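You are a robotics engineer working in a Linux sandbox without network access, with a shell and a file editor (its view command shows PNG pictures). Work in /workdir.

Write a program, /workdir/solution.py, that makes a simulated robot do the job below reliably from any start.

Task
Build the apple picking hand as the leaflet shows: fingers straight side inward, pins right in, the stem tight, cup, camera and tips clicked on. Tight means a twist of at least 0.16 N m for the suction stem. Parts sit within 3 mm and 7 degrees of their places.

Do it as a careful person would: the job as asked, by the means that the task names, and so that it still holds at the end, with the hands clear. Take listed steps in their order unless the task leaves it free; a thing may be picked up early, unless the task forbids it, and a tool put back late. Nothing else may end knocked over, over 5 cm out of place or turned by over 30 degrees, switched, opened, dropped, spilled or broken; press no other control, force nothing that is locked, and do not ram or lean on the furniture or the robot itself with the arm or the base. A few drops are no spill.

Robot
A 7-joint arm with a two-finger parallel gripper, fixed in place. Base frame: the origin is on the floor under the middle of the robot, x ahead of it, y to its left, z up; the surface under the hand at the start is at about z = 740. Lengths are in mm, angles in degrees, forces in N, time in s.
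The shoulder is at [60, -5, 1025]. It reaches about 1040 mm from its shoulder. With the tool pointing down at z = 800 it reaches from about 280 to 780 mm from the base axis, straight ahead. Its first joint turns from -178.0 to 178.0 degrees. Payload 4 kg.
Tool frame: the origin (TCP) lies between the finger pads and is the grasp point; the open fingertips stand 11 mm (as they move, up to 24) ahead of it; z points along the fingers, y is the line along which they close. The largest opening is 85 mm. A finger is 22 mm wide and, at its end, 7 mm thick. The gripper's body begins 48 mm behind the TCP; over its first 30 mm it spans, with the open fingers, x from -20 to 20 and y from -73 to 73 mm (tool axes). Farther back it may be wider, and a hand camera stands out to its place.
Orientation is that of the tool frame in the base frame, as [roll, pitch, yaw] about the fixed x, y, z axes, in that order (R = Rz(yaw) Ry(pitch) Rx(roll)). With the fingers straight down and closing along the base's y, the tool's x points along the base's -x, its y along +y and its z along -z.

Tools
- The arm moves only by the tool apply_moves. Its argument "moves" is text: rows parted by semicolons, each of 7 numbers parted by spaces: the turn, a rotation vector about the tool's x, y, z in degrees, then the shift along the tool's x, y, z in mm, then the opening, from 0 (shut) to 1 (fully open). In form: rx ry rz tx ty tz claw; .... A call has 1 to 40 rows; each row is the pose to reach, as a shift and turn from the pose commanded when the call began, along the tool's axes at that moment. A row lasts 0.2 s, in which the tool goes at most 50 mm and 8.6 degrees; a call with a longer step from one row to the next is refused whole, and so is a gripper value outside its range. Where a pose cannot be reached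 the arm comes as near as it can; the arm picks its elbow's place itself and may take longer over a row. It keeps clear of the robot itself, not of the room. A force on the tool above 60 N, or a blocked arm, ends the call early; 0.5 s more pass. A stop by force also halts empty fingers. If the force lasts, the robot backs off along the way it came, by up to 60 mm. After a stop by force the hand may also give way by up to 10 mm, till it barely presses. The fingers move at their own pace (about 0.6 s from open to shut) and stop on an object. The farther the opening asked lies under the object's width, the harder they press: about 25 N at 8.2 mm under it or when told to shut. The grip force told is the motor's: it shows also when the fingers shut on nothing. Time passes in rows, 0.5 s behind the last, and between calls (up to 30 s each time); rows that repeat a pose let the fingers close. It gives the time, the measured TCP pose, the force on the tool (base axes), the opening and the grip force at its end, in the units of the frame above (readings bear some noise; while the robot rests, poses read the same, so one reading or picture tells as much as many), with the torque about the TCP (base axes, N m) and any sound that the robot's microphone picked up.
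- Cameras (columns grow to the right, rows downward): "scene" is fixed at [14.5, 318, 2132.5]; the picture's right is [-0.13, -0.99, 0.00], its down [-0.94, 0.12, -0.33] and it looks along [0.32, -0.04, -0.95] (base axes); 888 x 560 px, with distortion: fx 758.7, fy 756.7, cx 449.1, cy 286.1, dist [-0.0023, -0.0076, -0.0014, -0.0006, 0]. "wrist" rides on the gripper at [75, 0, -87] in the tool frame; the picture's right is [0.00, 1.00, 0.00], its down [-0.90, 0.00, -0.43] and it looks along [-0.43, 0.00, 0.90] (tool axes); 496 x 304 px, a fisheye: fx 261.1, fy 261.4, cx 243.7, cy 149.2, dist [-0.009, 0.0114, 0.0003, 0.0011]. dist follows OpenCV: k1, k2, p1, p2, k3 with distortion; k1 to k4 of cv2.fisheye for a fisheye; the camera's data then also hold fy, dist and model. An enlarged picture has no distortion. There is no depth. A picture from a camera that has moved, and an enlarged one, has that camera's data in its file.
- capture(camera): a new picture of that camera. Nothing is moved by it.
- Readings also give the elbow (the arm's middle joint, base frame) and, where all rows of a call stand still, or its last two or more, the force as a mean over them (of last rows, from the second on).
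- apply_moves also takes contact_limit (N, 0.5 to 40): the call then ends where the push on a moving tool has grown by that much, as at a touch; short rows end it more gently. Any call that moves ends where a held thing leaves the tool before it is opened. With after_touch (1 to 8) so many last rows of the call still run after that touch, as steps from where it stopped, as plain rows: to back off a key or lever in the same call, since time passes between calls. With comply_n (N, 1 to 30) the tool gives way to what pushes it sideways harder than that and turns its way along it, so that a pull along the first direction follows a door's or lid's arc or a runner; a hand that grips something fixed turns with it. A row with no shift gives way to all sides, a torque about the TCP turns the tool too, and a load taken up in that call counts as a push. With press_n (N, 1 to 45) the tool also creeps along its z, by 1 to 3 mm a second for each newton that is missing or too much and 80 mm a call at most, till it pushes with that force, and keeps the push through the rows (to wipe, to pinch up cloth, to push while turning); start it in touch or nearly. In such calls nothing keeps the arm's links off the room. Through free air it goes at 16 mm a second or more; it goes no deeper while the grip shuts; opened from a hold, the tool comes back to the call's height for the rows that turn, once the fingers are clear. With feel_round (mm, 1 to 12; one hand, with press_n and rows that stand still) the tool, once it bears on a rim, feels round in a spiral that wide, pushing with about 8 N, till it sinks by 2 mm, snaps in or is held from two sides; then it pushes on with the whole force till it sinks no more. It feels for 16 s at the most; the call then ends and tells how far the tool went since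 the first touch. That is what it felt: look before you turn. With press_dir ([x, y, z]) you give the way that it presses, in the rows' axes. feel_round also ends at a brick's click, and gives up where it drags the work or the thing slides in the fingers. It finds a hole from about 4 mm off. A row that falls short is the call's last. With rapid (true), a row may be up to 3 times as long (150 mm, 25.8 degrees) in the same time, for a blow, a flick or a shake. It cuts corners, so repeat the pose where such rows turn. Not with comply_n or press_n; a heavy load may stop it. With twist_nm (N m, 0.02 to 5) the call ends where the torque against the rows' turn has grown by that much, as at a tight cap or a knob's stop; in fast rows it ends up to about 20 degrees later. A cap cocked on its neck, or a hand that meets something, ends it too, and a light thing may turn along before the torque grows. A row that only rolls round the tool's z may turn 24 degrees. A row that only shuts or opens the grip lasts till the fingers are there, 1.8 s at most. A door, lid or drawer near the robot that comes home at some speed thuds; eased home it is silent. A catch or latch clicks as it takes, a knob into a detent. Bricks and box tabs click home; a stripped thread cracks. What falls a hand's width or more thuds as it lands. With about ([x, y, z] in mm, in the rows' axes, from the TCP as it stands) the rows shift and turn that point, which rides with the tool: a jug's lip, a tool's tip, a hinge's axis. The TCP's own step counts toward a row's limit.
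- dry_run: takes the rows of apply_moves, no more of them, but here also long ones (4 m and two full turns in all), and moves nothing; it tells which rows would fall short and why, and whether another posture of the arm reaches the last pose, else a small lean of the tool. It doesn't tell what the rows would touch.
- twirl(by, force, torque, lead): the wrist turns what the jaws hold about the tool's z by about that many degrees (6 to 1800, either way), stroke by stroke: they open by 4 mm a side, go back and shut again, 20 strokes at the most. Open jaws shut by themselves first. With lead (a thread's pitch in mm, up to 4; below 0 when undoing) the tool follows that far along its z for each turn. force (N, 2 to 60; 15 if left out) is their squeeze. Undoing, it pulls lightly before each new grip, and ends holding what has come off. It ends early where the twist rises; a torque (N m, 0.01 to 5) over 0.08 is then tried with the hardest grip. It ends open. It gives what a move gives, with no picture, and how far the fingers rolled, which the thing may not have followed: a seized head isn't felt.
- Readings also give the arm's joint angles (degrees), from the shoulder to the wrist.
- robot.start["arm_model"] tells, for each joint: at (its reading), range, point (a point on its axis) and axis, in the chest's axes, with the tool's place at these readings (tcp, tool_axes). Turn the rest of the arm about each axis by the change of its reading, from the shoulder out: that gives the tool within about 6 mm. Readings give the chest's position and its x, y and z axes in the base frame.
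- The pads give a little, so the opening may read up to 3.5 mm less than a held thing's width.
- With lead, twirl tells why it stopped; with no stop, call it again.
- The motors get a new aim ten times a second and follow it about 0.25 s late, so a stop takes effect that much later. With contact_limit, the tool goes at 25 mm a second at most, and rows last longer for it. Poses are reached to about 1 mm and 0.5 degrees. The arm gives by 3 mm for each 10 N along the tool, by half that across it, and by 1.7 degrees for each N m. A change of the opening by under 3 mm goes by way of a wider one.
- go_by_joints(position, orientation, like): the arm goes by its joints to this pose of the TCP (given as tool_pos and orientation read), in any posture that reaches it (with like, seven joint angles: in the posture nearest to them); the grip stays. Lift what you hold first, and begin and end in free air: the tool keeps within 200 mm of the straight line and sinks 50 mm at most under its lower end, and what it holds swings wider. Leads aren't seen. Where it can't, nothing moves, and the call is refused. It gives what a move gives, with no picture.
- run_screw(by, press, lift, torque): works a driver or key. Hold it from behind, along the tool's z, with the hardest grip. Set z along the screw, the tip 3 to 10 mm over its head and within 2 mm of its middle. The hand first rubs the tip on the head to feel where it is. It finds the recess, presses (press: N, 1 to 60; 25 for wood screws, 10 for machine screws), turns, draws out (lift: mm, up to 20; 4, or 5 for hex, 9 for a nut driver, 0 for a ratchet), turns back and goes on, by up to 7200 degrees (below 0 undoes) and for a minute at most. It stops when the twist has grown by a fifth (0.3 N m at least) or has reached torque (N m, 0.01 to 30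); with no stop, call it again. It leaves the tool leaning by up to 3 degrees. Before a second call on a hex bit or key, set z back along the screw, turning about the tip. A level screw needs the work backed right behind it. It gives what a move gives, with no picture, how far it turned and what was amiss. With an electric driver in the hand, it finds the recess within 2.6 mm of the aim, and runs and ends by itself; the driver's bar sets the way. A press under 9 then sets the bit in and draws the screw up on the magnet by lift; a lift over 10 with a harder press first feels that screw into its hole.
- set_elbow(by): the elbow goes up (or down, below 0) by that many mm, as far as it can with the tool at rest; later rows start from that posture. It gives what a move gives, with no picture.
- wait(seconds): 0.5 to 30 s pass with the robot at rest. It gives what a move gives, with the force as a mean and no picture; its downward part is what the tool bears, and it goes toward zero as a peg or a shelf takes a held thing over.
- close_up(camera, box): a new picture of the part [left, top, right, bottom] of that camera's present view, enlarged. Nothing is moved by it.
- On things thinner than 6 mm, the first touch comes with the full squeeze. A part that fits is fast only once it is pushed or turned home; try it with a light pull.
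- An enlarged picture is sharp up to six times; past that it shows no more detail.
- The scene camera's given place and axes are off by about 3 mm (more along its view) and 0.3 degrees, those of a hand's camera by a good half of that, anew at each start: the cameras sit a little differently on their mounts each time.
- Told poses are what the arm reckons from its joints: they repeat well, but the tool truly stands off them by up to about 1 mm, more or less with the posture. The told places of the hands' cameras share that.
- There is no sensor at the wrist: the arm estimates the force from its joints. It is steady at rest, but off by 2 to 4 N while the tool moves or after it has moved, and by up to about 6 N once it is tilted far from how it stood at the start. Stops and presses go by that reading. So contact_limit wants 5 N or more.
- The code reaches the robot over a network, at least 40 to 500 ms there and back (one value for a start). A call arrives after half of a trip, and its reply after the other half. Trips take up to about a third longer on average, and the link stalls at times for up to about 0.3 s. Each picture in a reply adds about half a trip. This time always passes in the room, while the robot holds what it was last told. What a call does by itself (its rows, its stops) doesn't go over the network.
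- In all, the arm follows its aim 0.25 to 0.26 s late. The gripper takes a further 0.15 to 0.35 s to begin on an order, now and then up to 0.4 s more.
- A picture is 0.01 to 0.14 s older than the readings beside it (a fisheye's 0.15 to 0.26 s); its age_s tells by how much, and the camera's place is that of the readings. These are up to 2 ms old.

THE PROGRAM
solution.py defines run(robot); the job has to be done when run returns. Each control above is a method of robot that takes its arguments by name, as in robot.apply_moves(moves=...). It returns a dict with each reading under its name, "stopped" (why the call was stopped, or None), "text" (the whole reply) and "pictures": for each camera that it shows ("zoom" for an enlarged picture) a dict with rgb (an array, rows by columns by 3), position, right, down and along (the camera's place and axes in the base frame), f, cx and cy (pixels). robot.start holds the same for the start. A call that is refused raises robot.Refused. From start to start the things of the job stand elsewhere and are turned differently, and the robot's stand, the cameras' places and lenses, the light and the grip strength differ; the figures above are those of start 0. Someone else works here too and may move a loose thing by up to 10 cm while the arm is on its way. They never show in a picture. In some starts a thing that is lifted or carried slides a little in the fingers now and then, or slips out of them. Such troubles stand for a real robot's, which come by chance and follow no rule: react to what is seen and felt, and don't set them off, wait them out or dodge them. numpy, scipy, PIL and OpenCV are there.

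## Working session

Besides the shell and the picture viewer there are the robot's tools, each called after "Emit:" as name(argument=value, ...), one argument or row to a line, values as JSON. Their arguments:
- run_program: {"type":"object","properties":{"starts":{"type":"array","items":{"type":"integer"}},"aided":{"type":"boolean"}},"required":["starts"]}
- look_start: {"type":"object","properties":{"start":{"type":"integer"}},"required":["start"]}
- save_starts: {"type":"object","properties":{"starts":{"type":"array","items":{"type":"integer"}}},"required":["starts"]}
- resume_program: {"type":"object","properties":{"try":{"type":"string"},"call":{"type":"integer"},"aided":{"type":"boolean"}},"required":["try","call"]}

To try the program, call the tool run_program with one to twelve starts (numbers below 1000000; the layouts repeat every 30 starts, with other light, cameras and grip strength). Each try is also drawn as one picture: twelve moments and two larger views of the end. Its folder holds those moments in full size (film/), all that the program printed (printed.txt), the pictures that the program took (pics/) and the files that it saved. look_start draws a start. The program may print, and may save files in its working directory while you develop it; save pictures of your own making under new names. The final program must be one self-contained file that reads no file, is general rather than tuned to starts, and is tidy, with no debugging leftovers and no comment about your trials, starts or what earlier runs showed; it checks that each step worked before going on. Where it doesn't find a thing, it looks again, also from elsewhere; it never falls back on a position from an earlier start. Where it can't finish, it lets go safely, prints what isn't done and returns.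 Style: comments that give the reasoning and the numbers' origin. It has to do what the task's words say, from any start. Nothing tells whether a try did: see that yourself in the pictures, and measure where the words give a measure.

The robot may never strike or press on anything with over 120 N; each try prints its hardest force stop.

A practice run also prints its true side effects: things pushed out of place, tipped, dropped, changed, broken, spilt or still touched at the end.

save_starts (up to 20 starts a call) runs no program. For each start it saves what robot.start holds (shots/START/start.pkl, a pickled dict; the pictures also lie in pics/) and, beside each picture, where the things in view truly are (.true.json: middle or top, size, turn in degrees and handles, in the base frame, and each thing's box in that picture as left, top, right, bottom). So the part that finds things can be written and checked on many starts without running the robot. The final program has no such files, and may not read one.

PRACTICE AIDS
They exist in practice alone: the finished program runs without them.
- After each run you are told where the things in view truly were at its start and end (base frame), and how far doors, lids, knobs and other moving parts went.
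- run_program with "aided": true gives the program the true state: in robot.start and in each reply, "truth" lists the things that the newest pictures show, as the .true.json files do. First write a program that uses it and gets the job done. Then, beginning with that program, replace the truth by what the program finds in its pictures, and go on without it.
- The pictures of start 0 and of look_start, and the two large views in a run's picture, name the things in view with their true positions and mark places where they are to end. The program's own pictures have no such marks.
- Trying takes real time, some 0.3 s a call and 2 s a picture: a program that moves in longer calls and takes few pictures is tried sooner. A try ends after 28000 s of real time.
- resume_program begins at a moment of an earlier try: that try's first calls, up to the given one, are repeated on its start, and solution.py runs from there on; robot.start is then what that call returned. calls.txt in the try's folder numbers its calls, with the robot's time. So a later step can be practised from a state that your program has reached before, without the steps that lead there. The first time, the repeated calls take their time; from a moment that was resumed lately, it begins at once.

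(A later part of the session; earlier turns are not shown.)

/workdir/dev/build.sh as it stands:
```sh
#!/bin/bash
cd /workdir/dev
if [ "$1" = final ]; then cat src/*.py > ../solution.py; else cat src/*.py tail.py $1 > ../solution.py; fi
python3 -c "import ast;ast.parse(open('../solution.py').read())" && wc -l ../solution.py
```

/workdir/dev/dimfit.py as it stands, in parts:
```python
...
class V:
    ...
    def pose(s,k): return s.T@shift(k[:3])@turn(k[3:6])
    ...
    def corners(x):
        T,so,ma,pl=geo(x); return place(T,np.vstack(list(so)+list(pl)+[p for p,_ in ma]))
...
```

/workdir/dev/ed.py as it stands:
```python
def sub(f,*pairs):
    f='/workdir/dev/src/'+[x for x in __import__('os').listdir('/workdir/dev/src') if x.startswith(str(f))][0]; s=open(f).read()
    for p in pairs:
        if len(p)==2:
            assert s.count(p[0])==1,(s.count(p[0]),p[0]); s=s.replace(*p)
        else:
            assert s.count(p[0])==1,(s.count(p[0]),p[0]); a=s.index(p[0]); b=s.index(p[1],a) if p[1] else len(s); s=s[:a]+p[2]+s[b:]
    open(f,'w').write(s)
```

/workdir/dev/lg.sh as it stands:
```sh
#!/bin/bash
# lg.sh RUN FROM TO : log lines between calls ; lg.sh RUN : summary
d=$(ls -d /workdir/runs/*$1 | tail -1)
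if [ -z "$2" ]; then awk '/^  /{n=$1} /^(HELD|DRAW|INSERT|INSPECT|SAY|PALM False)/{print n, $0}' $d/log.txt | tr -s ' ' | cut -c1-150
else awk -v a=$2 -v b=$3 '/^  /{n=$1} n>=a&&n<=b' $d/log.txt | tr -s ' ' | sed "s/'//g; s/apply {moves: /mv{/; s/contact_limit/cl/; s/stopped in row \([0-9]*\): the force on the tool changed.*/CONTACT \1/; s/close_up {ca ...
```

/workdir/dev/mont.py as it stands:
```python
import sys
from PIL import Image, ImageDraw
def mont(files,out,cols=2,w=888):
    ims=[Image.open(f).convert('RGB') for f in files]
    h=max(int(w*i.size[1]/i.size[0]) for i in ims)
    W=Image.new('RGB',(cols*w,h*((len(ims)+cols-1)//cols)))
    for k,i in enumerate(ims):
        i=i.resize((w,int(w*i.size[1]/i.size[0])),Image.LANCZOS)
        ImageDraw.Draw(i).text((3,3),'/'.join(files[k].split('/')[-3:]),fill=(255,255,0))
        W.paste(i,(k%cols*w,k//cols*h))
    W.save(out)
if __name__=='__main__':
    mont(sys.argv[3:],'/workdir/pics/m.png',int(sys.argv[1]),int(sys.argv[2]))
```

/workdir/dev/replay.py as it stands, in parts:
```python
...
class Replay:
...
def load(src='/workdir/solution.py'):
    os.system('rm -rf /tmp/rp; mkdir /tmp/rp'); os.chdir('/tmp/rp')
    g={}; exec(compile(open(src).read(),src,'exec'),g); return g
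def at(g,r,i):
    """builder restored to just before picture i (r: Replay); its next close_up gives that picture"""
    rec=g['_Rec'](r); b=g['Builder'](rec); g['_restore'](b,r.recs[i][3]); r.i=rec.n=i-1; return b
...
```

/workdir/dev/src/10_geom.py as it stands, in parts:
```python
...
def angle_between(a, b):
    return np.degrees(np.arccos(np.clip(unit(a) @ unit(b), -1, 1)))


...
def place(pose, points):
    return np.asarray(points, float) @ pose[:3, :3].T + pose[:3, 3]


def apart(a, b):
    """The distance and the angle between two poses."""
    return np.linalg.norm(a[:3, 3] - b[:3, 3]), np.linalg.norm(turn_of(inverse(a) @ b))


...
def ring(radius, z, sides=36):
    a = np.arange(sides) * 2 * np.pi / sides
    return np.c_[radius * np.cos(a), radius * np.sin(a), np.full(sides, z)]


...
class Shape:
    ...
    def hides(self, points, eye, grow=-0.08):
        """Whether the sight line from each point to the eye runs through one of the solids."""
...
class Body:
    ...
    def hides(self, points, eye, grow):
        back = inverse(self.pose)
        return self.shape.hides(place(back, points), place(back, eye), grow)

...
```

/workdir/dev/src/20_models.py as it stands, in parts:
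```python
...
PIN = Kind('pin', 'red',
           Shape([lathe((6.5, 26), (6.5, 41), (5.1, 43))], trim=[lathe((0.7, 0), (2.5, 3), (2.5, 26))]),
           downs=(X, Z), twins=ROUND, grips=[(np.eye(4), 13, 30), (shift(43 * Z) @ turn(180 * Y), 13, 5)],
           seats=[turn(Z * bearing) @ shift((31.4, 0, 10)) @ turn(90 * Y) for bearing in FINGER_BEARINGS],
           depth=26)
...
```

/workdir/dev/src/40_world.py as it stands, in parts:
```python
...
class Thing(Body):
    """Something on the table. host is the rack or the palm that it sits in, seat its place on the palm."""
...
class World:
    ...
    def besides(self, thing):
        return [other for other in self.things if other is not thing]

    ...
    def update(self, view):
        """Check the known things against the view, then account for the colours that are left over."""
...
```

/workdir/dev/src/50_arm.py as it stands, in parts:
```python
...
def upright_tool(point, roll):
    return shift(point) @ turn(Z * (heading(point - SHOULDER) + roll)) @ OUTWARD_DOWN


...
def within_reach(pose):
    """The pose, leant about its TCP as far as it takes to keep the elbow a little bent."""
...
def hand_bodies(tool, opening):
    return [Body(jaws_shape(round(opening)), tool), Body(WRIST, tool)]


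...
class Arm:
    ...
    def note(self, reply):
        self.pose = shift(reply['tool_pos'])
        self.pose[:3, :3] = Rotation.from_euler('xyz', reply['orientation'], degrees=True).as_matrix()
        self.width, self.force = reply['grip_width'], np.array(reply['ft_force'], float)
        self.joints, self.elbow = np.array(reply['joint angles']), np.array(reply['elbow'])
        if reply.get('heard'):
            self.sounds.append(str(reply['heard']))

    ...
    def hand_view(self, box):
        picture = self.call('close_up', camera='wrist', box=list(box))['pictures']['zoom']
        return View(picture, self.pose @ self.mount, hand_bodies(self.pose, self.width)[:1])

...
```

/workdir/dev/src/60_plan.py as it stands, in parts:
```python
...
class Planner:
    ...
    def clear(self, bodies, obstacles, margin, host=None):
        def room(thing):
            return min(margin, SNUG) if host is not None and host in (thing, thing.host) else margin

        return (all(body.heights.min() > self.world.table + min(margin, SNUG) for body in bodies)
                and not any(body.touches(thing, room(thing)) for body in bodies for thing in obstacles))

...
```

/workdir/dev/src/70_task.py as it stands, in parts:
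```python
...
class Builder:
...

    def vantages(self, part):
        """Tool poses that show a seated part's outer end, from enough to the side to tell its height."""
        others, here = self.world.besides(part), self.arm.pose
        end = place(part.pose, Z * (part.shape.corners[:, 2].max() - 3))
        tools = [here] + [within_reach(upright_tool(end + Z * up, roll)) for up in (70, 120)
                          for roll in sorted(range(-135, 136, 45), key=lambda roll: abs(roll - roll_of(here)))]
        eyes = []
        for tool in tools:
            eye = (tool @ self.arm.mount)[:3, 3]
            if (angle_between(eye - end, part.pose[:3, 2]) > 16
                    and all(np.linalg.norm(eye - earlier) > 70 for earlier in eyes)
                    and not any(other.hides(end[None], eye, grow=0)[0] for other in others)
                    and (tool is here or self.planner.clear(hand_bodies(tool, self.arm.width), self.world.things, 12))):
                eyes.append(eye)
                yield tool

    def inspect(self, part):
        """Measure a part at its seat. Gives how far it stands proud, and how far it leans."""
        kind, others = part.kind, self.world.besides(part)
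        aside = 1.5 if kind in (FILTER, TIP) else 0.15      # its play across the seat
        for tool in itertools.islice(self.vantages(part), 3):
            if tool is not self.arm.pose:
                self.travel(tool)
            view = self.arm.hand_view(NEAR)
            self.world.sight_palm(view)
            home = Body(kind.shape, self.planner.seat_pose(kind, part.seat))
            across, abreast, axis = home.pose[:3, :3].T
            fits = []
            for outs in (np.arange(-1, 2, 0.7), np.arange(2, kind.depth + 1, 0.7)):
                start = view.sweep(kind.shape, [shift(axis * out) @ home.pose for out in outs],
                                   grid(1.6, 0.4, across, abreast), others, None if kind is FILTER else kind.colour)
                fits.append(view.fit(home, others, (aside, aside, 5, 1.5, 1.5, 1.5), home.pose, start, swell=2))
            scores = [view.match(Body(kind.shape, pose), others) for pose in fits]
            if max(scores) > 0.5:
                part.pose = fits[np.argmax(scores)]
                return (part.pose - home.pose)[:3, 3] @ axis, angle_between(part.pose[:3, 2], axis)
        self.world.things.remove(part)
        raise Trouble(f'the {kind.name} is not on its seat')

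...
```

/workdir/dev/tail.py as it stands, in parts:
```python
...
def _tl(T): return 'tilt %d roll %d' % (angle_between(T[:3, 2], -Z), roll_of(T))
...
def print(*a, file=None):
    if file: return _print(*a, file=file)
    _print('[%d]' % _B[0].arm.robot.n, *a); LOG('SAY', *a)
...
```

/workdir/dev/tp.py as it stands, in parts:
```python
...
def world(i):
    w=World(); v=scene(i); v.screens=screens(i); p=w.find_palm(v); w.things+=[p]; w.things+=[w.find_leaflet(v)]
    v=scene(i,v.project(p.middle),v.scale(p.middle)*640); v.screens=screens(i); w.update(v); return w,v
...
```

Emit:
run_program(
  starts=[1,2,4,5,6,7,8,9],
)

```text
start 1: the program ran to its end; ended at 691 s after 309 calls; force stops 0; side effects: none; picture: runs/014_start1/film.png
truly, at the start (base frame, mm): picker finger middle [745.0, 477.0, 805.0], turned -121.0 degrees; locking pin middle [708.0, 101.0, 774.0], turned -90.0 degrees; picker finger middle [720.0, 434.0, 805.0], turned -121.0 degrees; locking pin middle [708.0, 51.0, 774.0], turned -90.0 degrees; picker finger middle [694.0, 391.0, 805.0], turned -121.0 degrees; locking pin middle [708.0, 1.0, 774.0], turned -90.0 degrees; air filter middle [588.0, -69.0, 753.0], turned 170.0 degrees; finger tip middle [561.0, 213.0, 752.0], turned 62.0 degrees; finger tip middle [436.0, 259.0, 752.0], turned 105.0 degrees; finger tip middle [588.0, 458.0, 752.0], turned -95.0 degrees; suction stem middle [479.0, 128.0, 758.0], turned -105.0 degrees; suction cup middle [558.0, 65.0, 759.0], turned -101.0 degrees; camera module middle [767.0, 106.0, 757.0], turned -29.0 degrees
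truly, at the end (base frame, mm): picker finger middle [597.0, 210.0, 845.0], turned 180.0 degrees; locking pin middle [659.0, 145.0, 749.0], turned 128.0 degrees; picker finger middle [676.0, 165.0, 845.0], turned -60.0 degrees; locking pin middle [678.0, 163.0, 802.0], turned 33.0 degrees; picker finger middle [677.0, 256.0, 845.0], turned 60.0 degrees; locking pin middle [597.0, 211.0, 802.0], turned -90.0 degrees; finger tip middle [561.0, 213.0, 752.0], turned 62.0 degrees; finger tip middle [436.0, 259.0, 752.0], turned 105.0 degrees; finger tip middle [588.0, 458.0, 752.0], turned -95.0 degrees; suction stem middle [650.0, 210.0, 835.0], turned -94.0 degrees; suction cup middle [650.0, 210.0, 861.0], turned -101.0 degrees; camera module middle [695.0, 211.0, 811.0], turned -90.0 degrees; pin holder middle [703.0, 52.0, 762.0], turned -90.0 degrees; leaflet middle [914.0, 211.0, 873.0], turned -91.0 degrees; camera holder middle [650.0, -120.0, 752.0], turned -90.0 degrees; finger holder middle [722.0, 439.0, 754.0], turned -121.0 degrees
[239] Trying again, since the pin is not on its seat.
[258] Trying again, since the arm was stopped: stopped in row 4: the force on the tool changed by as much as was asked; the commanded pose now lies on the row's line, as far along as the tool got.
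[268] Trying again, since the pin did not go in.
[292] Trying again, since the arm was stopped: stopped in row 2: the held thing left the tool; the commanded pose is now the measured one.
[293] Trying again, since the pin slipped out of the fingers.
[298] Trying again, since the hand has no room to take the pin.
[300] Trying again, since the hand has no room to take the pin.
[302] Trying again, since the hand has no room to take the pin.
[304] Trying again, since the hand has no room to take the pin.
[306] Trying again, since the hand has no room to take the pin.
[308] Trying again, since the hand has no room to take the pin.
[308] Gave up, since the pin could not be fitted. Not done: pin, finger tip
[309] calls 309 sim 690.9 real 592

start 2: the program ran to its end; ended at 660 s after 283 calls; force stops 0; side effects: none; picture: runs/014_start2/film.png
truly, at the start (base frame, mm): picker finger middle [602.0, 525.0, 805.0], turned -91.0 degrees; locking pin middle [635.0, 120.0, 774.0], turned -95.0 degrees; picker finger middle [601.0, 475.0, 805.0], turned -91.0 degrees; locking pin middle [631.0, 70.0, 774.0], turned -95.0 degrees; picker finger middle [600.0, 425.0, 805.0], turned -91.0 degrees; locking pin middle [628.0, 20.0, 774.0], turned -95.0 degrees; air filter middle [662.0, 267.0, 753.0], turned 174.0 degrees; finger tip middle [482.0, 255.0, 752.0], turned 5.0 degrees; finger tip middle [424.0, 339.0, 752.0], turned 79.0 degrees; finger tip middle [541.0, 563.0, 752.0], turned -104.0 degrees; suction stem middle [525.0, 131.0, 758.0], turned 95.0 degrees; suction cup middle [376.0, -8.0, 759.0], turned 108.0 degrees; camera module middle [462.0, 75.0, 757.0], turned -109.0 degrees; camera holder middle [600.0, -120.0, 752.0], turned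 -90.0 degrees; pin holder middle [627.0, 71.0, 762.0], turned -95.0 degrees
truly, at the end (base frame, mm): picker finger middle [626.0, 255.0, 845.0], turned 60.0 degrees; locking pin middle [626.0, 256.0, 802.0], turned 148.0 degrees; picker finger middle [548.0, 210.0, 845.0], turned 180.0 degrees; locking pin middle [626.0, 164.0, 802.0], turned 29.0 degrees; picker finger middle [626.0, 165.0, 845.0], turned -60.0 degrees; locking pin middle [547.0, 210.0, 802.0], turned -90.0 degrees; finger tip middle [482.0, 255.0, 752.0], turned 5.0 degrees; finger tip middle [424.0, 339.0, 752.0], turned 79.0 degrees; finger tip middle [541.0, 563.0, 752.0], turned -104.0 degrees; suction stem middle [600.0, 210.0, 835.0], turned 98.0 degrees; suction cup middle [600.0, 210.0, 861.0], turned 107.0 degrees; camera module middle [645.0, 210.0, 811.0], turned -90.0 degrees; camera holder middle [600.0, -120.0, 752.0], turned -90.0 degrees
[250] Trying again, since the pin is not on its seat.
[282] Gave up, since no pin was found. Not done: pin, finger tip
[283] calls 283 sim 660.1 real 551

start 4: the program ran to its end; ended at 808 s after 329 calls; force stops 0; side effects: none; picture: runs/014_start4/film.png
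truly, at the start (base frame, mm): picker finger middle [699.0, 395.0, 805.0], turned -86.0 degrees; locking pin middle [724.0, 68.0, 774.0], turned -117.0 degrees; picker finger middle [702.0, 345.0, 805.0], turned -86.0 degrees; locking pin middle [702.0, 23.0, 774.0], turned -117.0 degrees; picker finger middle [706.0, 296.0, 805.0], turned -86.0 degrees; locking pin middle [679.0, -21.0, 774.0], turned -117.0 degrees; air filter middle [578.0, 137.0, 753.0], turned -164.0 degrees; finger tip middle [613.0, 290.0, 752.0], turned -177.0 degrees; finger tip middle [586.0, 338.0, 752.0], turned -164.0 degrees; finger tip middle [550.0, 517.0, 752.0], turned 90.0 degrees; suction stem middle [506.0, 185.0, 758.0], turned 79.0 degrees; suction cup middle [464.0, 6.0, 759.0], turned 85.0 degrees; camera module middle [754.0, -137.0, 757.0], turned -14.0 degrees
truly, at the end (base frame, mm): picker finger middle [598.0, 210.0, 845.0], turned 180.0 degrees; locking pin middle [675.0, 87.0, 747.0], turned -15.0 degrees; picker finger middle [676.0, 165.0, 845.0], turned -60.0 degrees; locking pin middle [677.0, 163.0, 802.0], turned 29.0 degrees; picker finger middle [676.0, 256.0, 845.0], turned 60.0 degrees; locking pin middle [597.0, 210.0, 802.0], turned -90.0 degrees; finger tip middle [613.0, 290.0, 752.0], turned -177.0 degrees; finger tip middle [586.0, 338.0, 752.0], turned -164.0 degrees; finger tip middle [550.0, 517.0, 752.0], turned 90.0 degrees; suction stem middle [650.0, 210.0, 835.0], turned 85.0 degrees; suction cup middle [650.0, 210.0, 861.0], turned 85.0 degrees; camera module middle [695.0, 211.0, 811.0], turned 90.0 degrees; pin holder middle [696.0, 25.0, 762.0], turned -117.0 degrees; leaflet middle [881.0, 171.0, 873.0], turned -92.0 degrees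; camera holder middle [650.0, -120.0, 752.0], turned -90.0 degrees; finger holder middle [702.0, 352.0, 754.0], turned -86.0 degrees
[234] Trying again, since the pin is not on its seat.
[253] Trying again, since the arm was stopped: stopped in row 4: the force on the tool changed by as much as was asked; the commanded pose now lies on the row's line, as far along as the tool got.
[265] Trying again, since the pin did not go in.
[281] Trying again, since the pin did not go in.
[306] Trying again, since the arm was stopped: stopped in row 5: the force on the tool changed by as much as was asked; the commanded pose now lies on the row's line, as far along as the tool got.
[315] Trying again, since the pin slipped out of the fingers.
[320] Trying again, since the hand has no room to take the pin.
[322] Trying again, since the hand has no room to take the pin.
[324] Trying again, since the hand has no room to take the pin.
[326] Trying again, since the hand has no room to take the pin.
[328] Trying again, since the hand has no room to take the pin.
[328] Gave up, since the pin could not be fitted. Not done: pin, finger tip
[329] calls 329 sim 807.5 real 682

start 5: the program ran to its end; ended at 638 s after 306 calls; force stops 0; side effects: none; picture: runs/014_start5/film.png
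truly, at the start (base frame, mm): picker finger middle [620.0, 375.0, 805.0], turned -75.0 degrees; locking pin middle [599.0, -28.0, 774.0], turned -67.0 degrees; picker finger middle [633.0, 327.0, 805.0], turned -75.0 degrees; locking pin middle [619.0, -73.0, 774.0], turned -67.0 degrees; picker finger middle [646.0, 278.0, 805.0], turned -75.0 degrees; locking pin middle [639.0, -119.0, 774.0], turned -67.0 degrees; air filter middle [469.0, 12.0, 753.0], turned 55.0 degrees; finger tip middle [519.0, 8.0, 752.0], turned 39.0 degrees; finger tip middle [546.0, 196.0, 752.0], turned -19.0 degrees; finger tip middle [513.0, 322.0, 752.0], turned 172.0 degrees; suction stem middle [358.0, 59.0, 758.0], turned 23.0 degrees; suction cup middle [443.0, -91.0, 759.0], turned -119.0 degrees; camera module middle [441.0, 84.0, 757.0], turned 105.0 degrees; finger holder middle [631.0, 333.0, 754.0], turned -75.0 degrees
truly, at the end (base frame, mm): picker finger middle [576.0, 156.0, 845.0], turned 60.0 degrees; locking pin middle [496.0, 110.0, 802.0], turned -90.0 degrees; picker finger middle [497.0, 110.0, 845.0], turned 180.0 degrees; picker finger middle [576.0, 65.0, 845.0], turned -60.0 degrees; locking pin middle [576.0, 157.0, 802.0], turned 151.0 degrees; finger tip middle [573.0, 150.0, 899.0], turned 39.0 degrees; finger tip middle [573.0, 70.0, 899.0], turned -19.0 degrees; finger tip middle [504.0, 110.0, 899.0], turned 172.0 degrees; suction stem middle [550.0, 110.0, 835.0], turned 26.0 degrees; suction cup middle [550.0, 110.0, 861.0], turned -119.0 degrees; camera module middle [595.0, 111.0, 811.0], turned -90.0 degrees; pin holder middle [614.0, -75.0, 762.0], turned -66.0 degrees; leaflet middle [819.0, 110.0, 873.0], turned -89.0 degrees; finger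 holder middle [632.0, 333.0, 754.0], turned -76.0 degrees; camera holder middle [550.0, -220.0, 752.0], turned -90.0 degrees
[304] The hand is built.
[306] calls 306 sim 638.2 real 534

start 6: the program ran to its end; ended at 682 s after 319 calls; force stops 0; side effects: none; picture: runs/014_start6/film.png
truly, at the start (base frame, mm): picker finger middle [647.0, 421.0, 805.0], turned -109.0 degrees; locking pin middle [564.0, 69.0, 774.0], turned -54.0 degrees; picker finger middle [630.0, 373.0, 805.0], turned -109.0 degrees; locking pin middle [594.0, 29.0, 774.0], turned -54.0 degrees; picker finger middle [614.0, 326.0, 805.0], turned -109.0 degrees; locking pin middle [623.0, -11.0, 774.0], turned -54.0 degrees; air filter middle [417.0, 193.0, 753.0], turned 91.0 degrees; finger tip middle [401.0, 307.0, 752.0], turned -35.0 degrees; finger tip middle [521.0, 355.0, 752.0], turned 19.0 degrees; finger tip middle [515.0, 417.0, 752.0], turned 26.0 degrees; suction stem middle [407.0, 76.0, 758.0], turned 88.0 degrees; suction cup middle [346.0, -78.0, 759.0], turned 46.0 degrees; camera module middle [615.0, -160.0, 757.0], turned -133.0 degrees
truly, at the end (base frame, mm): picker finger middle [576.0, 206.0, 845.0], turned 60.0 degrees; locking pin middle [497.0, 160.0, 802.0], turned -90.0 degrees; picker finger middle [497.0, 160.0, 845.0], turned -180.0 degrees; picker finger middle [576.0, 115.0, 845.0], turned -60.0 degrees; locking pin middle [576.0, 206.0, 802.0], turned 152.0 degrees; finger tip middle [573.0, 200.0, 899.0], turned -34.0 degrees; finger tip middle [573.0, 120.0, 899.0], turned 19.0 degrees; finger tip middle [504.0, 160.0, 899.0], turned 25.0 degrees; suction stem middle [550.0, 160.0, 835.0], turned 91.0 degrees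; suction cup middle [550.0, 160.0, 861.0], turned 46.0 degrees; camera module middle [595.0, 160.0, 811.0], turned -90.0 degrees; pin holder middle [586.0, 25.0, 762.0], turned -55.0 degrees; finger holder middle [632.0, 380.0, 754.0], turned -108.0 degrees; leaflet middle [831.0, 211.0, 873.0], turned -99.0 degrees; camera holder middle [550.0, -170.0, 752.0], turned -90.0 degrees
[317] The hand is built.
[319] calls 319 sim 681.6 real 549

start 7: the program ran to its end; ended at 750 s after 295 calls; force stops 0; side effects: none; picture: runs/014_start7/film.png
truly, at the start (base frame, mm): picker finger middle [716.0, 243.0, 805.0], turned -65.0 degrees; locking pin middle [695.0, -101.0, 774.0], turned -84.0 degrees; picker finger middle [738.0, 198.0, 805.0], turned -65.0 degrees; locking pin middle [701.0, -151.0, 774.0], turned -84.0 degrees; picker finger middle [759.0, 153.0, 805.0], turned -65.0 degrees; locking pin middle [706.0, -201.0, 774.0], turned -84.0 degrees; air filter middle [661.0, -18.0, 753.0], turned -83.0 degrees; finger tip middle [570.0, 223.0, 752.0], turned 123.0 degrees; finger tip middle [508.0, 119.0, 752.0], turned -90.0 degrees; finger tip middle [573.0, 150.0, 752.0], turned -47.0 degrees; suction stem middle [738.0, 28.0, 758.0], turned -90.0 degrees; suction cup middle [615.0, -120.0, 759.0], turned -80.0 degrees; camera module middle [549.0, -34.0, 757.0], turned 43.0 degrees
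truly, at the end (base frame, mm): picker finger middle [676.0, 15.0, 845.0], turned -60.0 degrees; locking pin middle [597.0, 60.0, 802.0], turned -90.0 degrees; picker finger middle [597.0, 61.0, 845.0], turned -180.0 degrees; locking pin middle [677.0, 14.0, 802.0], turned 27.0 degrees; picker finger middle [676.0, 106.0, 845.0], turned 60.0 degrees; locking pin middle [650.0, -30.0, 747.0], turned 101.0 degrees; finger tip middle [570.0, 223.0, 752.0], turned 123.0 degrees; finger tip middle [508.0, 119.0, 752.0], turned -90.0 degrees; finger tip middle [573.0, 150.0, 752.0], turned -47.0 degrees; suction stem middle [650.0, 60.0, 835.0], turned -78.0 degrees; suction cup middle [650.0, 60.0, 861.0], turned -50.0 degrees; camera module middle [695.0, 60.0, 812.0], turned 89.0 degrees; pin holder middle [694.0, -152.0, 762.0], turned -83.0 degrees; leaflet middle [924.0, 55.0, 873.0], turned -93.0 degrees; camera holder middle [650.0, -270.0, 752.0], turned -90.0 degrees; finger holder middle [735.0, 204.0, 754.0], turned -65.0 degrees
[213] Trying again, since the pin is not on its seat.
[236] Trying again, since the pin did not go in.
[278] Trying again, since the arm was stopped: stopped in row 2: the held thing left the tool; the commanded pose is now the measured one.
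[279] Trying again, since the pin slipped out of the fingers.
[284] Trying again, since the hand has no room to take the pin.
[286] Trying again, since the hand has no room to take the pin.
[288] Trying again, since the hand has no room to take the pin.
[290] Trying again, since the hand has no room to take the pin.
[292] Trying again, since the hand has no room to take the pin.
[294] Trying again, since the hand has no room to take the pin.
[294] Gave up, since the pin could not be fitted. Not done: pin, finger tip
[295] calls 295 sim 750.3 real 596

start 8: the program ran to its end; ended at 762 s after 359 calls; force stops 0; side effects: none; picture: runs/014_start8/film.png
truly, at the start (base frame, mm): picker finger middle [831.0, -82.0, 805.0], turned -111.0 degrees; locking pin middle [571.0, -478.0, 774.0], turned -138.0 degrees; picker finger middle [812.0, -128.0, 805.0], turned -111.0 degrees; locking pin middle [534.0, -512.0, 774.0], turned -138.0 degrees; picker finger middle [794.0, -175.0, 805.0], turned -111.0 degrees; locking pin middle [497.0, -545.0, 774.0], turned -138.0 degrees; air filter middle [568.0, -229.0, 753.0], turned 177.0 degrees; finger tip middle [566.0, -171.0, 752.0], turned 106.0 degrees; finger tip middle [624.0, -62.0, 752.0], turned -45.0 degrees; finger tip middle [731.0, -201.0, 752.0], turned 171.0 degrees; suction stem middle [585.0, -382.0, 758.0], turned 81.0 degrees; suction cup middle [294.0, -339.0, 759.0], turned 64.0 degrees; camera module middle [478.0, -306.0, 757.0], turned 103.0 degrees; camera holder middle [410.0, -509.0, 752.0], turned -135.0 degrees
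truly, at the end (base frame, mm): picker finger middle [630.0, -327.0, 845.0], turned -105.0 degrees; locking pin middle [695.0, -262.0, 802.0], turned 109.0 degrees; picker finger middle [694.0, -262.0, 845.0], turned 16.0 degrees; locking pin middle [630.0, -328.0, 802.0], turned -16.0 degrees; picker finger middle [607.0, -239.0, 845.0], turned 135.0 degrees; locking pin middle [606.0, -238.0, 802.0], turned -135.0 degrees; finger tip middle [611.0, -243.0, 899.0], turned 104.0 degrees; finger tip middle [632.0, -320.0, 899.0], turned -44.0 degrees; finger tip middle [688.0, -264.0, 899.0], turned 156.0 degrees; suction stem middle [643.0, -276.0, 835.0], turned 84.0 degrees; suction cup middle [643.0, -276.0, 861.0], turned 72.0 degrees; camera module middle [676.0, -307.0, 811.0], turned 44.0 degrees; leaflet middle [885.0, -394.0, 873.0], turned -116.0 degrees; finger holder middle [813.0, -121.0, 754.0], turned -114.0 degrees; pin holder middle [530.0, -507.0, 762.0], turned -138.0 degrees
[64] Trying again, since the suction cup is no longer where it was.
[214] Trying again, since the finger did not go in.
[357] The hand is built.
[359] calls 359 sim 762.1 real 682

start 9: the program ran to its end; ended at 754 s after 318 calls; force stops 0; side effects: none; picture: runs/014_start9/film.png
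truly, at the start (base frame, mm): picker finger middle [706.0, 474.0, 805.0], turned -97.0 degrees; locking pin middle [695.0, 101.0, 774.0], turned -93.0 degrees; picker finger middle [700.0, 424.0, 805.0], turned -97.0 degrees; locking pin middle [692.0, 51.0, 774.0], turned -93.0 degrees; picker finger middle [694.0, 375.0, 805.0], turned -97.0 degrees; locking pin middle [689.0, 1.0, 774.0], turned -93.0 degrees; air filter middle [514.0, 315.0, 753.0], turned 143.0 degrees; finger tip middle [618.0, 104.0, 752.0], turned -12.0 degrees; finger tip middle [665.0, 291.0, 752.0], turned 175.0 degrees; finger tip middle [626.0, 335.0, 752.0], turned -76.0 degrees; suction stem middle [532.0, 138.0, 758.0], turned 160.0 degrees; suction cup middle [561.0, 43.0, 759.0], turned -79.0 degrees; camera module middle [774.0, 55.0, 757.0], turned -144.0 degrees
truly, at the end (base frame, mm): picker finger middle [597.0, 211.0, 845.0], turned 180.0 degrees; locking pin middle [690.0, 134.0, 753.0], turned -177.0 degrees; picker finger middle [676.0, 165.0, 845.0], turned -60.0 degrees; locking pin middle [676.0, 164.0, 802.0], turned 29.0 degrees; picker finger middle [676.0, 256.0, 845.0], turned 60.0 degrees; locking pin middle [597.0, 210.0, 802.0], turned -90.0 degrees; finger tip middle [618.0, 104.0, 752.0], turned -12.0 degrees; finger tip middle [665.0, 291.0, 752.0], turned 175.0 degrees; finger tip middle [626.0, 335.0, 752.0], turned -76.0 degrees; suction stem middle [650.0, 210.0, 835.0], turned 161.0 degrees; suction cup middle [650.0, 210.0, 861.0], turned -79.0 degrees; camera module middle [695.0, 211.0, 812.0], turned -91.0 degrees; camera holder middle [650.0, -120.0, 752.0], turned -90.0 degrees; pin holder middle [686.0, 52.0, 762.0], turned -94.0 degrees
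[231] Trying again, since the pin is not on its seat.
[250] Trying again, since the arm was stopped: stopped in row 4: the force on the tool changed by as much as was asked; the commanded pose now lies on the row's line, as far along as the tool got.
[280] Trying again, since the arm was stopped: stopped in row 5: the held thing left the tool; the commanded pose is now the measured one.
[281] Trying again, since the pin slipped out of the fingers.
[317] Gave up, since no pin was found. Not done: pin, finger tip
[318] calls 318 sim 753.9 real 638
```

```bash
cd /workdir/dev; cat > t.py <<'E'
from replay import *
import cv2
g=load(); ims=[]
for run,n in (('014_start1',239),('014_start2',250),('014_start4',234),('014_start7',213)):
    r=Replay(run)
    last=max(i for i in range(n) if 'press_n' in r.recs[i][1])
    for i in range(last,n+1):
        if r.recs[i][0]=='close_up':
            b=at(g,r,i); v=b.arm.hand_view(g['NEAR']); g['_draw'](v,b.world.things,run); ims.append('/tmp/rp/v%03d_%s.jpg'%(i,run))
os.system('python3 /workdir/dev/mont.py 4 400 '+' '.join(ims))
E
python3 t.py
```

```text
Traceback (most recent call last):
  File "/workdir/dev/mont.py", line 13, in <module>
    mont(sys.argv[3:],'/workdir/pics/m.png',int(sys.argv[1]),int(sys.argv[2]))
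    ~~~~^^^^^^^^^^^^^^^^^^^^^^^^^^^^^^^^^^^^^^^^^^^^^^^^^^^^^^^^^^^^^^^^^^^^^^
  File "/workdir/dev/mont.py", line 5, in mont
    h=max(int(w*i.size[1]/i.size[0]) for i in ims)
ValueError: max() iterable argument is empty
```

View /workdir/pics/m.png

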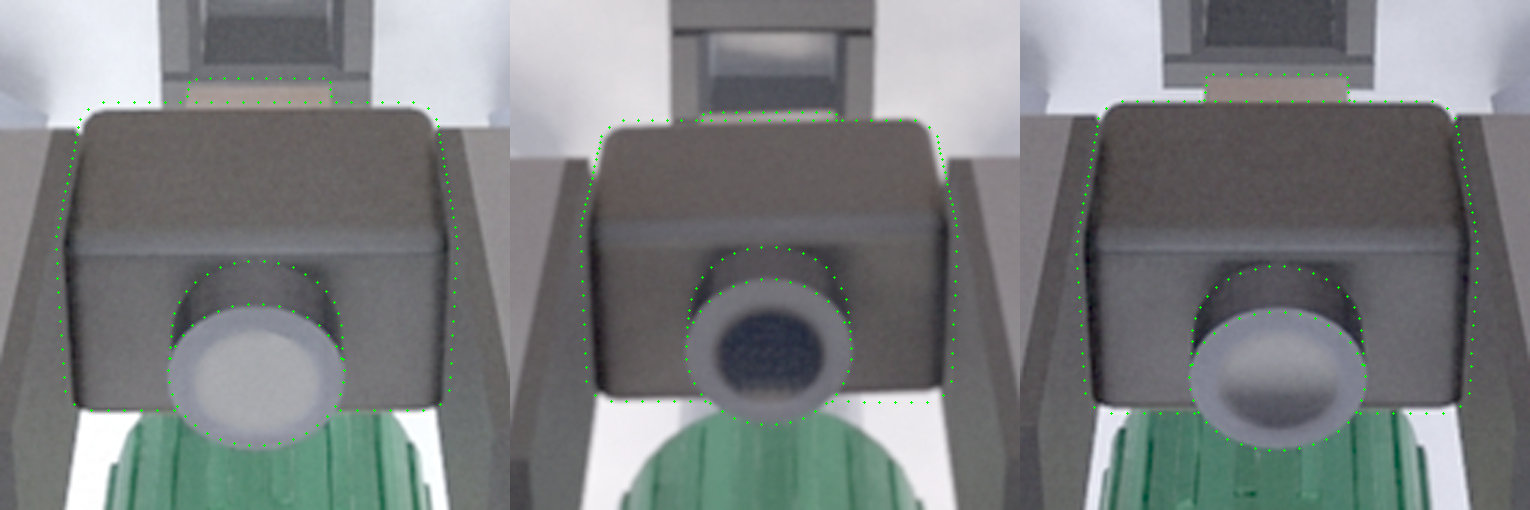

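```bash
cd /workdir/dev; python3 - <<'E'
from ed import sub
sub(70,("""    def vantages(self, part):""","""    def inspect""","""    def vantages(self, part):
        \"\"\"Tool poses from which to look at a seated part, each from a new side, the best first.

        A good one shows its outer end, and from enough to the side to tell how far out that is.
        \"\"\"
        world, here, axis = self.world, self.arm.pose, part.pose[:3, 2]
        end = place(part.pose, ring(4, part.shape.corners[:, 2].max() - 3, sides=8))
        tools = [within_reach(upright_tool(end.mean(axis=0) + 30 * axis + Z * up, roll))
                 for up in (40, 90, 140) for roll in range(-135, 136, 45)]
        tools = [here] + [tool for tool in tools if self.planner.clear(hand_bodies(tool, self.arm.width), world.things, 10)]

        def eye(tool):
            return (tool @ self.arm.mount)[:3, 3]

        def cost(tool):
            hidden = np.any([other.hides(end, eye(tool), grow=0) for other in world.besides(part)], axis=0)
            return 2 * hidden.mean() + (angle_between(eye(tool) - end[0], axis) < 16) + sum(apart(here, tool)) / 500

        while tools:
            best = min(tools, key=cost)
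            yield best
            tools = [tool for tool in tools if np.linalg.norm((eye(tool) - eye(best))[:2]) > 50]

"""))
E
./build.sh; cat > t.py <<'E'
from replay import *
g=load(); globals().update({k:v for k,v in g.items() if k not in('print','at')})
for run,n in (('014_start1',239),('014_start2',250),('014_start4',234),('014_start7',213),('014_start9',231)):
    r=Replay(run)
    i=max(i for i in range(n) if r.recs[i][0]=='close_up')
    b=at(g,r,i); b.arm.note(r.recs[n][2]); p=Thing(PIN,b.goal.pose,0,b.world.palm); p.seat=b.goal.seat; b.world.things.append(p)
    print(run,_tl(b.arm.pose),[ (_tl(t),int(t[2,3])) for t in itertools.islice(b.vantages(p),3)])
E
python3 t.py; ./lg.sh 014_start8 196 222 | grep -v "pic\|UPD" | cut -c1-150; for s in 1 2 4 5 6 7 8 9; do ./lg.sh 014_start$s | awk -v s=$s '/HELD/{l=$0; sub(/.*foot \[ */,"",l); split(l,a,/[] ]+/); if (a[1]^2+a[2]^2+a[3]^2>4) print s,$0}' | head -7; done
```

```text
1858 ../solution.py
014_start1 tilt 10 roll 106 [('tilt 0 roll 135', 891), ('tilt 0 roll 45', 891), ('tilt 0 roll 90', 941)]
014_start2 tilt 18 roll -148 [('tilt 0 roll -90', 890), ('tilt 0 roll -135', 940), ('tilt 0 roll 135', 890)]
014_start4 tilt 9 roll 107 [('tilt 0 roll 135', 891), ('tilt 0 roll 45', 891), ('tilt 0 roll 90', 941)]
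014_start7 tilt 10 roll 120 [('tilt 0 roll 90', 890), ('tilt 0 roll 135', 940), ('tilt 0 roll 45', 890)]
014_start9 tilt 10 roll 106 [('tilt 0 roll 45', 891), ('tilt 0 roll 90', 941), ('tilt 0 roll 135', 941)]
 196 mv{3} t 454.6 [799.4 -55.6 882.6] F [-0.4 -0.2 1.4] w 35.3 q [ 10 54 18 59 1 47 -31] 
PLAN finger [ 837.27 -74.56 750.63 4.74 -0.92 -120.41] tilt 26 roll -24 cost 3.0 0.8 open 35 hold [-21.25 -8.86 87.07 114.88 117.19 30.09] to palm
 198 mv{2} t 456.9 [799.3 -55.7 882.6] F [0.8 -0.1 1.1] w 35.3 q [ 10 54 19 60 1 47 -32] 
 199 mv{11 cl: 9.0} t 459.6 [817.5 -69.7 838.5] F [0.1 0.0 2.0] w 35.3 q [ 8 59 18 57 0 44 -32] 
 200 mv{2} t 461.0 [817.5 -69.6 838.8] F [0.1 0.0 2.5] w 19.2 q [ 8 59 19 57 0 44 -32] 
 201 mv{6} t 462.8 [816.1 -71.0 862.7] F [-0.5 -1.1 0.3] w 19.2 q [ 8 57 18 56 0 46 -32] 
PUT finger tilt 24 roll 15 at [ 616.62 -315.94 879.32] open 27 palm
 202 mv{20} t 467.6 [616.8 -316.6 921.4] F [0.7 1.8 1.2] w 19.2 q [-28 35 4 86 -8 34 22] 
 203 mv{1} t 468.3 [616.7 -316.5 921.7] F [0.6 1.7 0.6] w 19.2 q [-28 35 4 86 -8 34 22] 
HELD finger moved [ 0.56 -0.4 -0.86 1.17 -5.24 0.45] foot [-5.6 -1.99 -3.33] match 0.64
PALM True [ 644.01 -275.66 790.52 0. -0. -44.93] seen 0.42 match 0.70
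PUT finger tilt 29 roll 16 at [ 615.51 -316.51 877.59] open 27 palm
 205 mv{2} t 470.3 [615.7 -316.3 910.4] F [0.6 1.3 0.4] w 19.2 q [-28 34 4 94 -12 23 28] 
HELD finger moved [-0.42 -0.23 -0.12 -1.02 -0.13 -0.5 ] foot [-0.66 1.18 -0.01] match 0.63
PALM True [ 643.85 -275.5 790.53 0. -0. -44.88] seen 0.31 match 0.79
PUT finger tilt 29 roll 16 at [ 615.63 -317. 877.73] open 27 palm
 207 mv{2} t 472.3 [615.4 -316.7 910.9] F [0.8 0.4 -0.1] w 19.2 q [-29 34 3 94 -13 23 28] 
 208 mv{3 cl: 9.0} t 473.5 [615.7 -316.7 904.4] F [1.0 -0.2 1.2] w 19.2 q [-30 35 3 94 -13 22 28] 
 209 mv{12 cl: 7.0} t 474.9 [616.4 -317.1 902.9] F [0.3 -0.9 2.4] w 19.2 q [-30 35 2 94 -13 21 29] CONTACT 4
 210 mv{8 press_n: 14.0} t 477.1 [616.2 -317.5 902.5] F [-2.5 0.5 13.2] w 19.2 q [-31 35 1 95 -13 20 29] 
 211 mv{2} t 478.1 [616.0 -317.4 902.5] F [0.7 -1.3 8.0] w 19.2 q [-31 35 1 95 -13 20 29] 
 212 mv{8 press_n: 14.0 feel_round: 3} t 494.8 [613.4 -317.9 901.3] F [1.9 -0.2 5.3] w 19.2 q [-32 35 0 95 -13 20 30] 
 213 mv{2} t 495.8 [612.5 -318.3 901.4] F [0.9 -0.5 5.5] w 19.2 q [-33 35 -1 95 -13 20 31] 
INSERT finger 23.57 []
 214 mv{3} t 497.0 [613.8 -316.2 905.3] F [-0.8 0.4 1.3] w 19.2 q [-30 35 2 93 -12 23 28] 
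SAY Trying again since the finger did not go in.
PUT finger tilt 29 roll 16 at [ 615.63 -317. 877.73] open 27 palm
 215 mv{2} t 498.0 [614.4 -316.2 915.5] F [-1.0 1.7 0.5] w 19.2 q [-30 34 2 92 -12 26 28] 
HELD finger moved [0.4 0.29 1.24 1.45 8.41 0.61] foot [10.44 -1.67 4.35] match 0.77
PALM True [ 643.96 -275.58 790.53 0. -0. -44.95] seen 0.30 match 0.79
PUT finger tilt 22 roll 15 at [ 617.42 -316.5 879.75] open 27 palm
 217 mv{3} t 500.1 [617.1 -316.0 912.7] F [-1.0 1.1 0.7] w 19.2 q [-23 37 9 84 -7 37 21] 
HELD finger moved [-0.01 0.01 -0. 0.24 -0.02 -0.04] foot [-0.04 -0.27 -0.05] match 0.76
PALM True [ 643.66 -276.02 790.53 0. -0. -45.11] seen 0.35 match 0.74
PUT finger tilt 22 roll 15 at [ 617.03 -316.78 879.74] open 27 palm
 219 mv{2} t 502.1 [616.9 -317.3 912.6] F [-0.6 1.5 0.3] w 19.2 q [-23 37 9 84 -7 37 21] 
 220 mv{3 cl: 9.0} t 503.3 [616.9 -317.1 906.6] F [-0.9 0.5 1.1] w 19.2 q [-24 38 9 84 -7 37 21] 
 221 mv{12 cl: 7.0} t 504.9 [616.8 -315.9 901.5] F [-0.4 1.0 2.5] w 19.2 q [-24 38 9 85 -8 36 21] CONTACT 5
 222 mv{8 press_n: 14.0} t 507.1 [617.4 -315.1 899.2] F [0.7 1.4 4.6] w 19.2 q [-24 38 9 85 -8 36 21] 
1 113 HELD finger moved [-0.73 0.19 -2.23 1.63 -2.16 0.46] foot [-3.51 -2.05 -2.84] match 0.78
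1 137 HELD finger moved [ 0.46 0.06 -0.17 1.91 -3.68 0.41] foot [-4.13 -2.5 -1.74] match 0.75
1 273 HELD pin moved [-0.81 -0.09 2.65 -0.11 29.01 -0.31] foot [ -3.74 -0.36 -21.14] match 0.72
2 119 HELD finger moved [-0.52 0. -1.51 0.01 -2.96 -0.25] foot [-4.39 0.03 -1.98] match 0.78
2 142 HELD finger moved [ 0.5 -0.23 0.2 -1.85 -1.85 -0.37] foot [-1.87 2.25 -0.36] match 0.88
4 111 HELD finger moved [-0.29 -0.05 0.03 -0.72 -1.92 -0.02] foot [-2.72 0.87 -0.77] match 0.82
4 255 HELD pin moved [-0.88 0.11 1.4 -0.02 8.09 0.47] foot [-0.4 0.5 -5.39] match 0.71
4 267 HELD pin moved [ -1.42 -0.29 -2.13 0.19 -27.84 -0.38] foot [-7.83 -0.64 19.9 ] match 0.87
4 269 HELD pin moved [ 0.42 -0.09 -0.08 -0.05 11.63 0.13] foot [ 4. 0.02 -8.55] match 0.69
4 271 HELD pin moved [-0.32 -0.1 1.29 -0.01 7.08 0.06] foot [ 0.98 -0.05 -4.21] match 0.76
4 273 HELD pin moved [-0.36 -0.11 1.55 0.01 12.04 -0.29] foot [ 0.55 -0.35 -7.99] match 0.88
4 283 HELD pin moved [-0.47 0. 1.27 -0.15 31.16 -0.24] foot [ -6.46 -0.21 -22.36] match 0.89
5 117 HELD finger moved [-1.02 0.06 -0.77 0.49 -4.02 -0.1 ] foot [-6.34 -0.59 -0.95] match 0.80
5 140 HELD finger moved [-1.19 0. -1.18 -0.72 -3.25 0.08] foot [-5.5 0.95 -1.28] match 0.87
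6 111 HELD finger moved [ 0.3 0.07 -0.21 1. -2.23 -0.24] foot [-2.64 -1.24 -0.26] match 0.75
6 134 HELD finger moved [-0.35 -0.09 -0.82 -1.01 -3.27 -0.24] foot [-4.66 1.28 -1.37] match 0.75
7 241 HELD pin moved [-1.26 0.02 0.18 -0.02 29.32 -0.02] foot [ -4.02 0. -23.56] match 0.66
7 259 HELD pin moved [ 0.8 -0. 3.34 0.01 -17.87 -0.08] foot [ 0.26 -0.04 11.59] match 0.65
8 204 HELD finger moved [ 0.56 -0.4 -0.86 1.17 -5.24 0.45] foot [-5.6 -1.99 -3.33] match 0.64
8 216 HELD finger moved [0.4 0.29 1.24 1.45 8.41 0.61] foot [10.44 -1.67 4.35] match 0.77
9 110 HELD finger moved [-0.61 -0.29 0.39 -1.63 -2.13 0.11] foot [-3.29 1.72 -0.5 ] match 0.89
9 252 HELD pin moved [ 0.45 0.14 1.72 -0.27 -19.67 0.12] foot [-10.64 0.36 12.27] match 0.56
9 254 HELD pin moved [ 0.5 0.08 1.88 -0.1 -8.1 0. ] foot [-5.25 0.16 5.06] match 0.62
```

```bash
cd /workdir/dev && wc -l src/*.py && cat build.sh
```

```text
  213 src/10_geom.py
  151 src/20_models.py
  237 src/30_vision.py
  208 src/40_world.py
  236 src/50_arm.py
  224 src/60_plan.py
  481 src/70_task.py
 1750 total
#!/bin/bash
cd /workdir/dev
if [ "$1" = final ]; then cat src/*.py > ../solution.py; else cat src/*.py tail.py $1 > ../solution.py; fi
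python3 -c "import ast;ast.parse(open('../solution.py').read())" && wc -l ../solution.py
```

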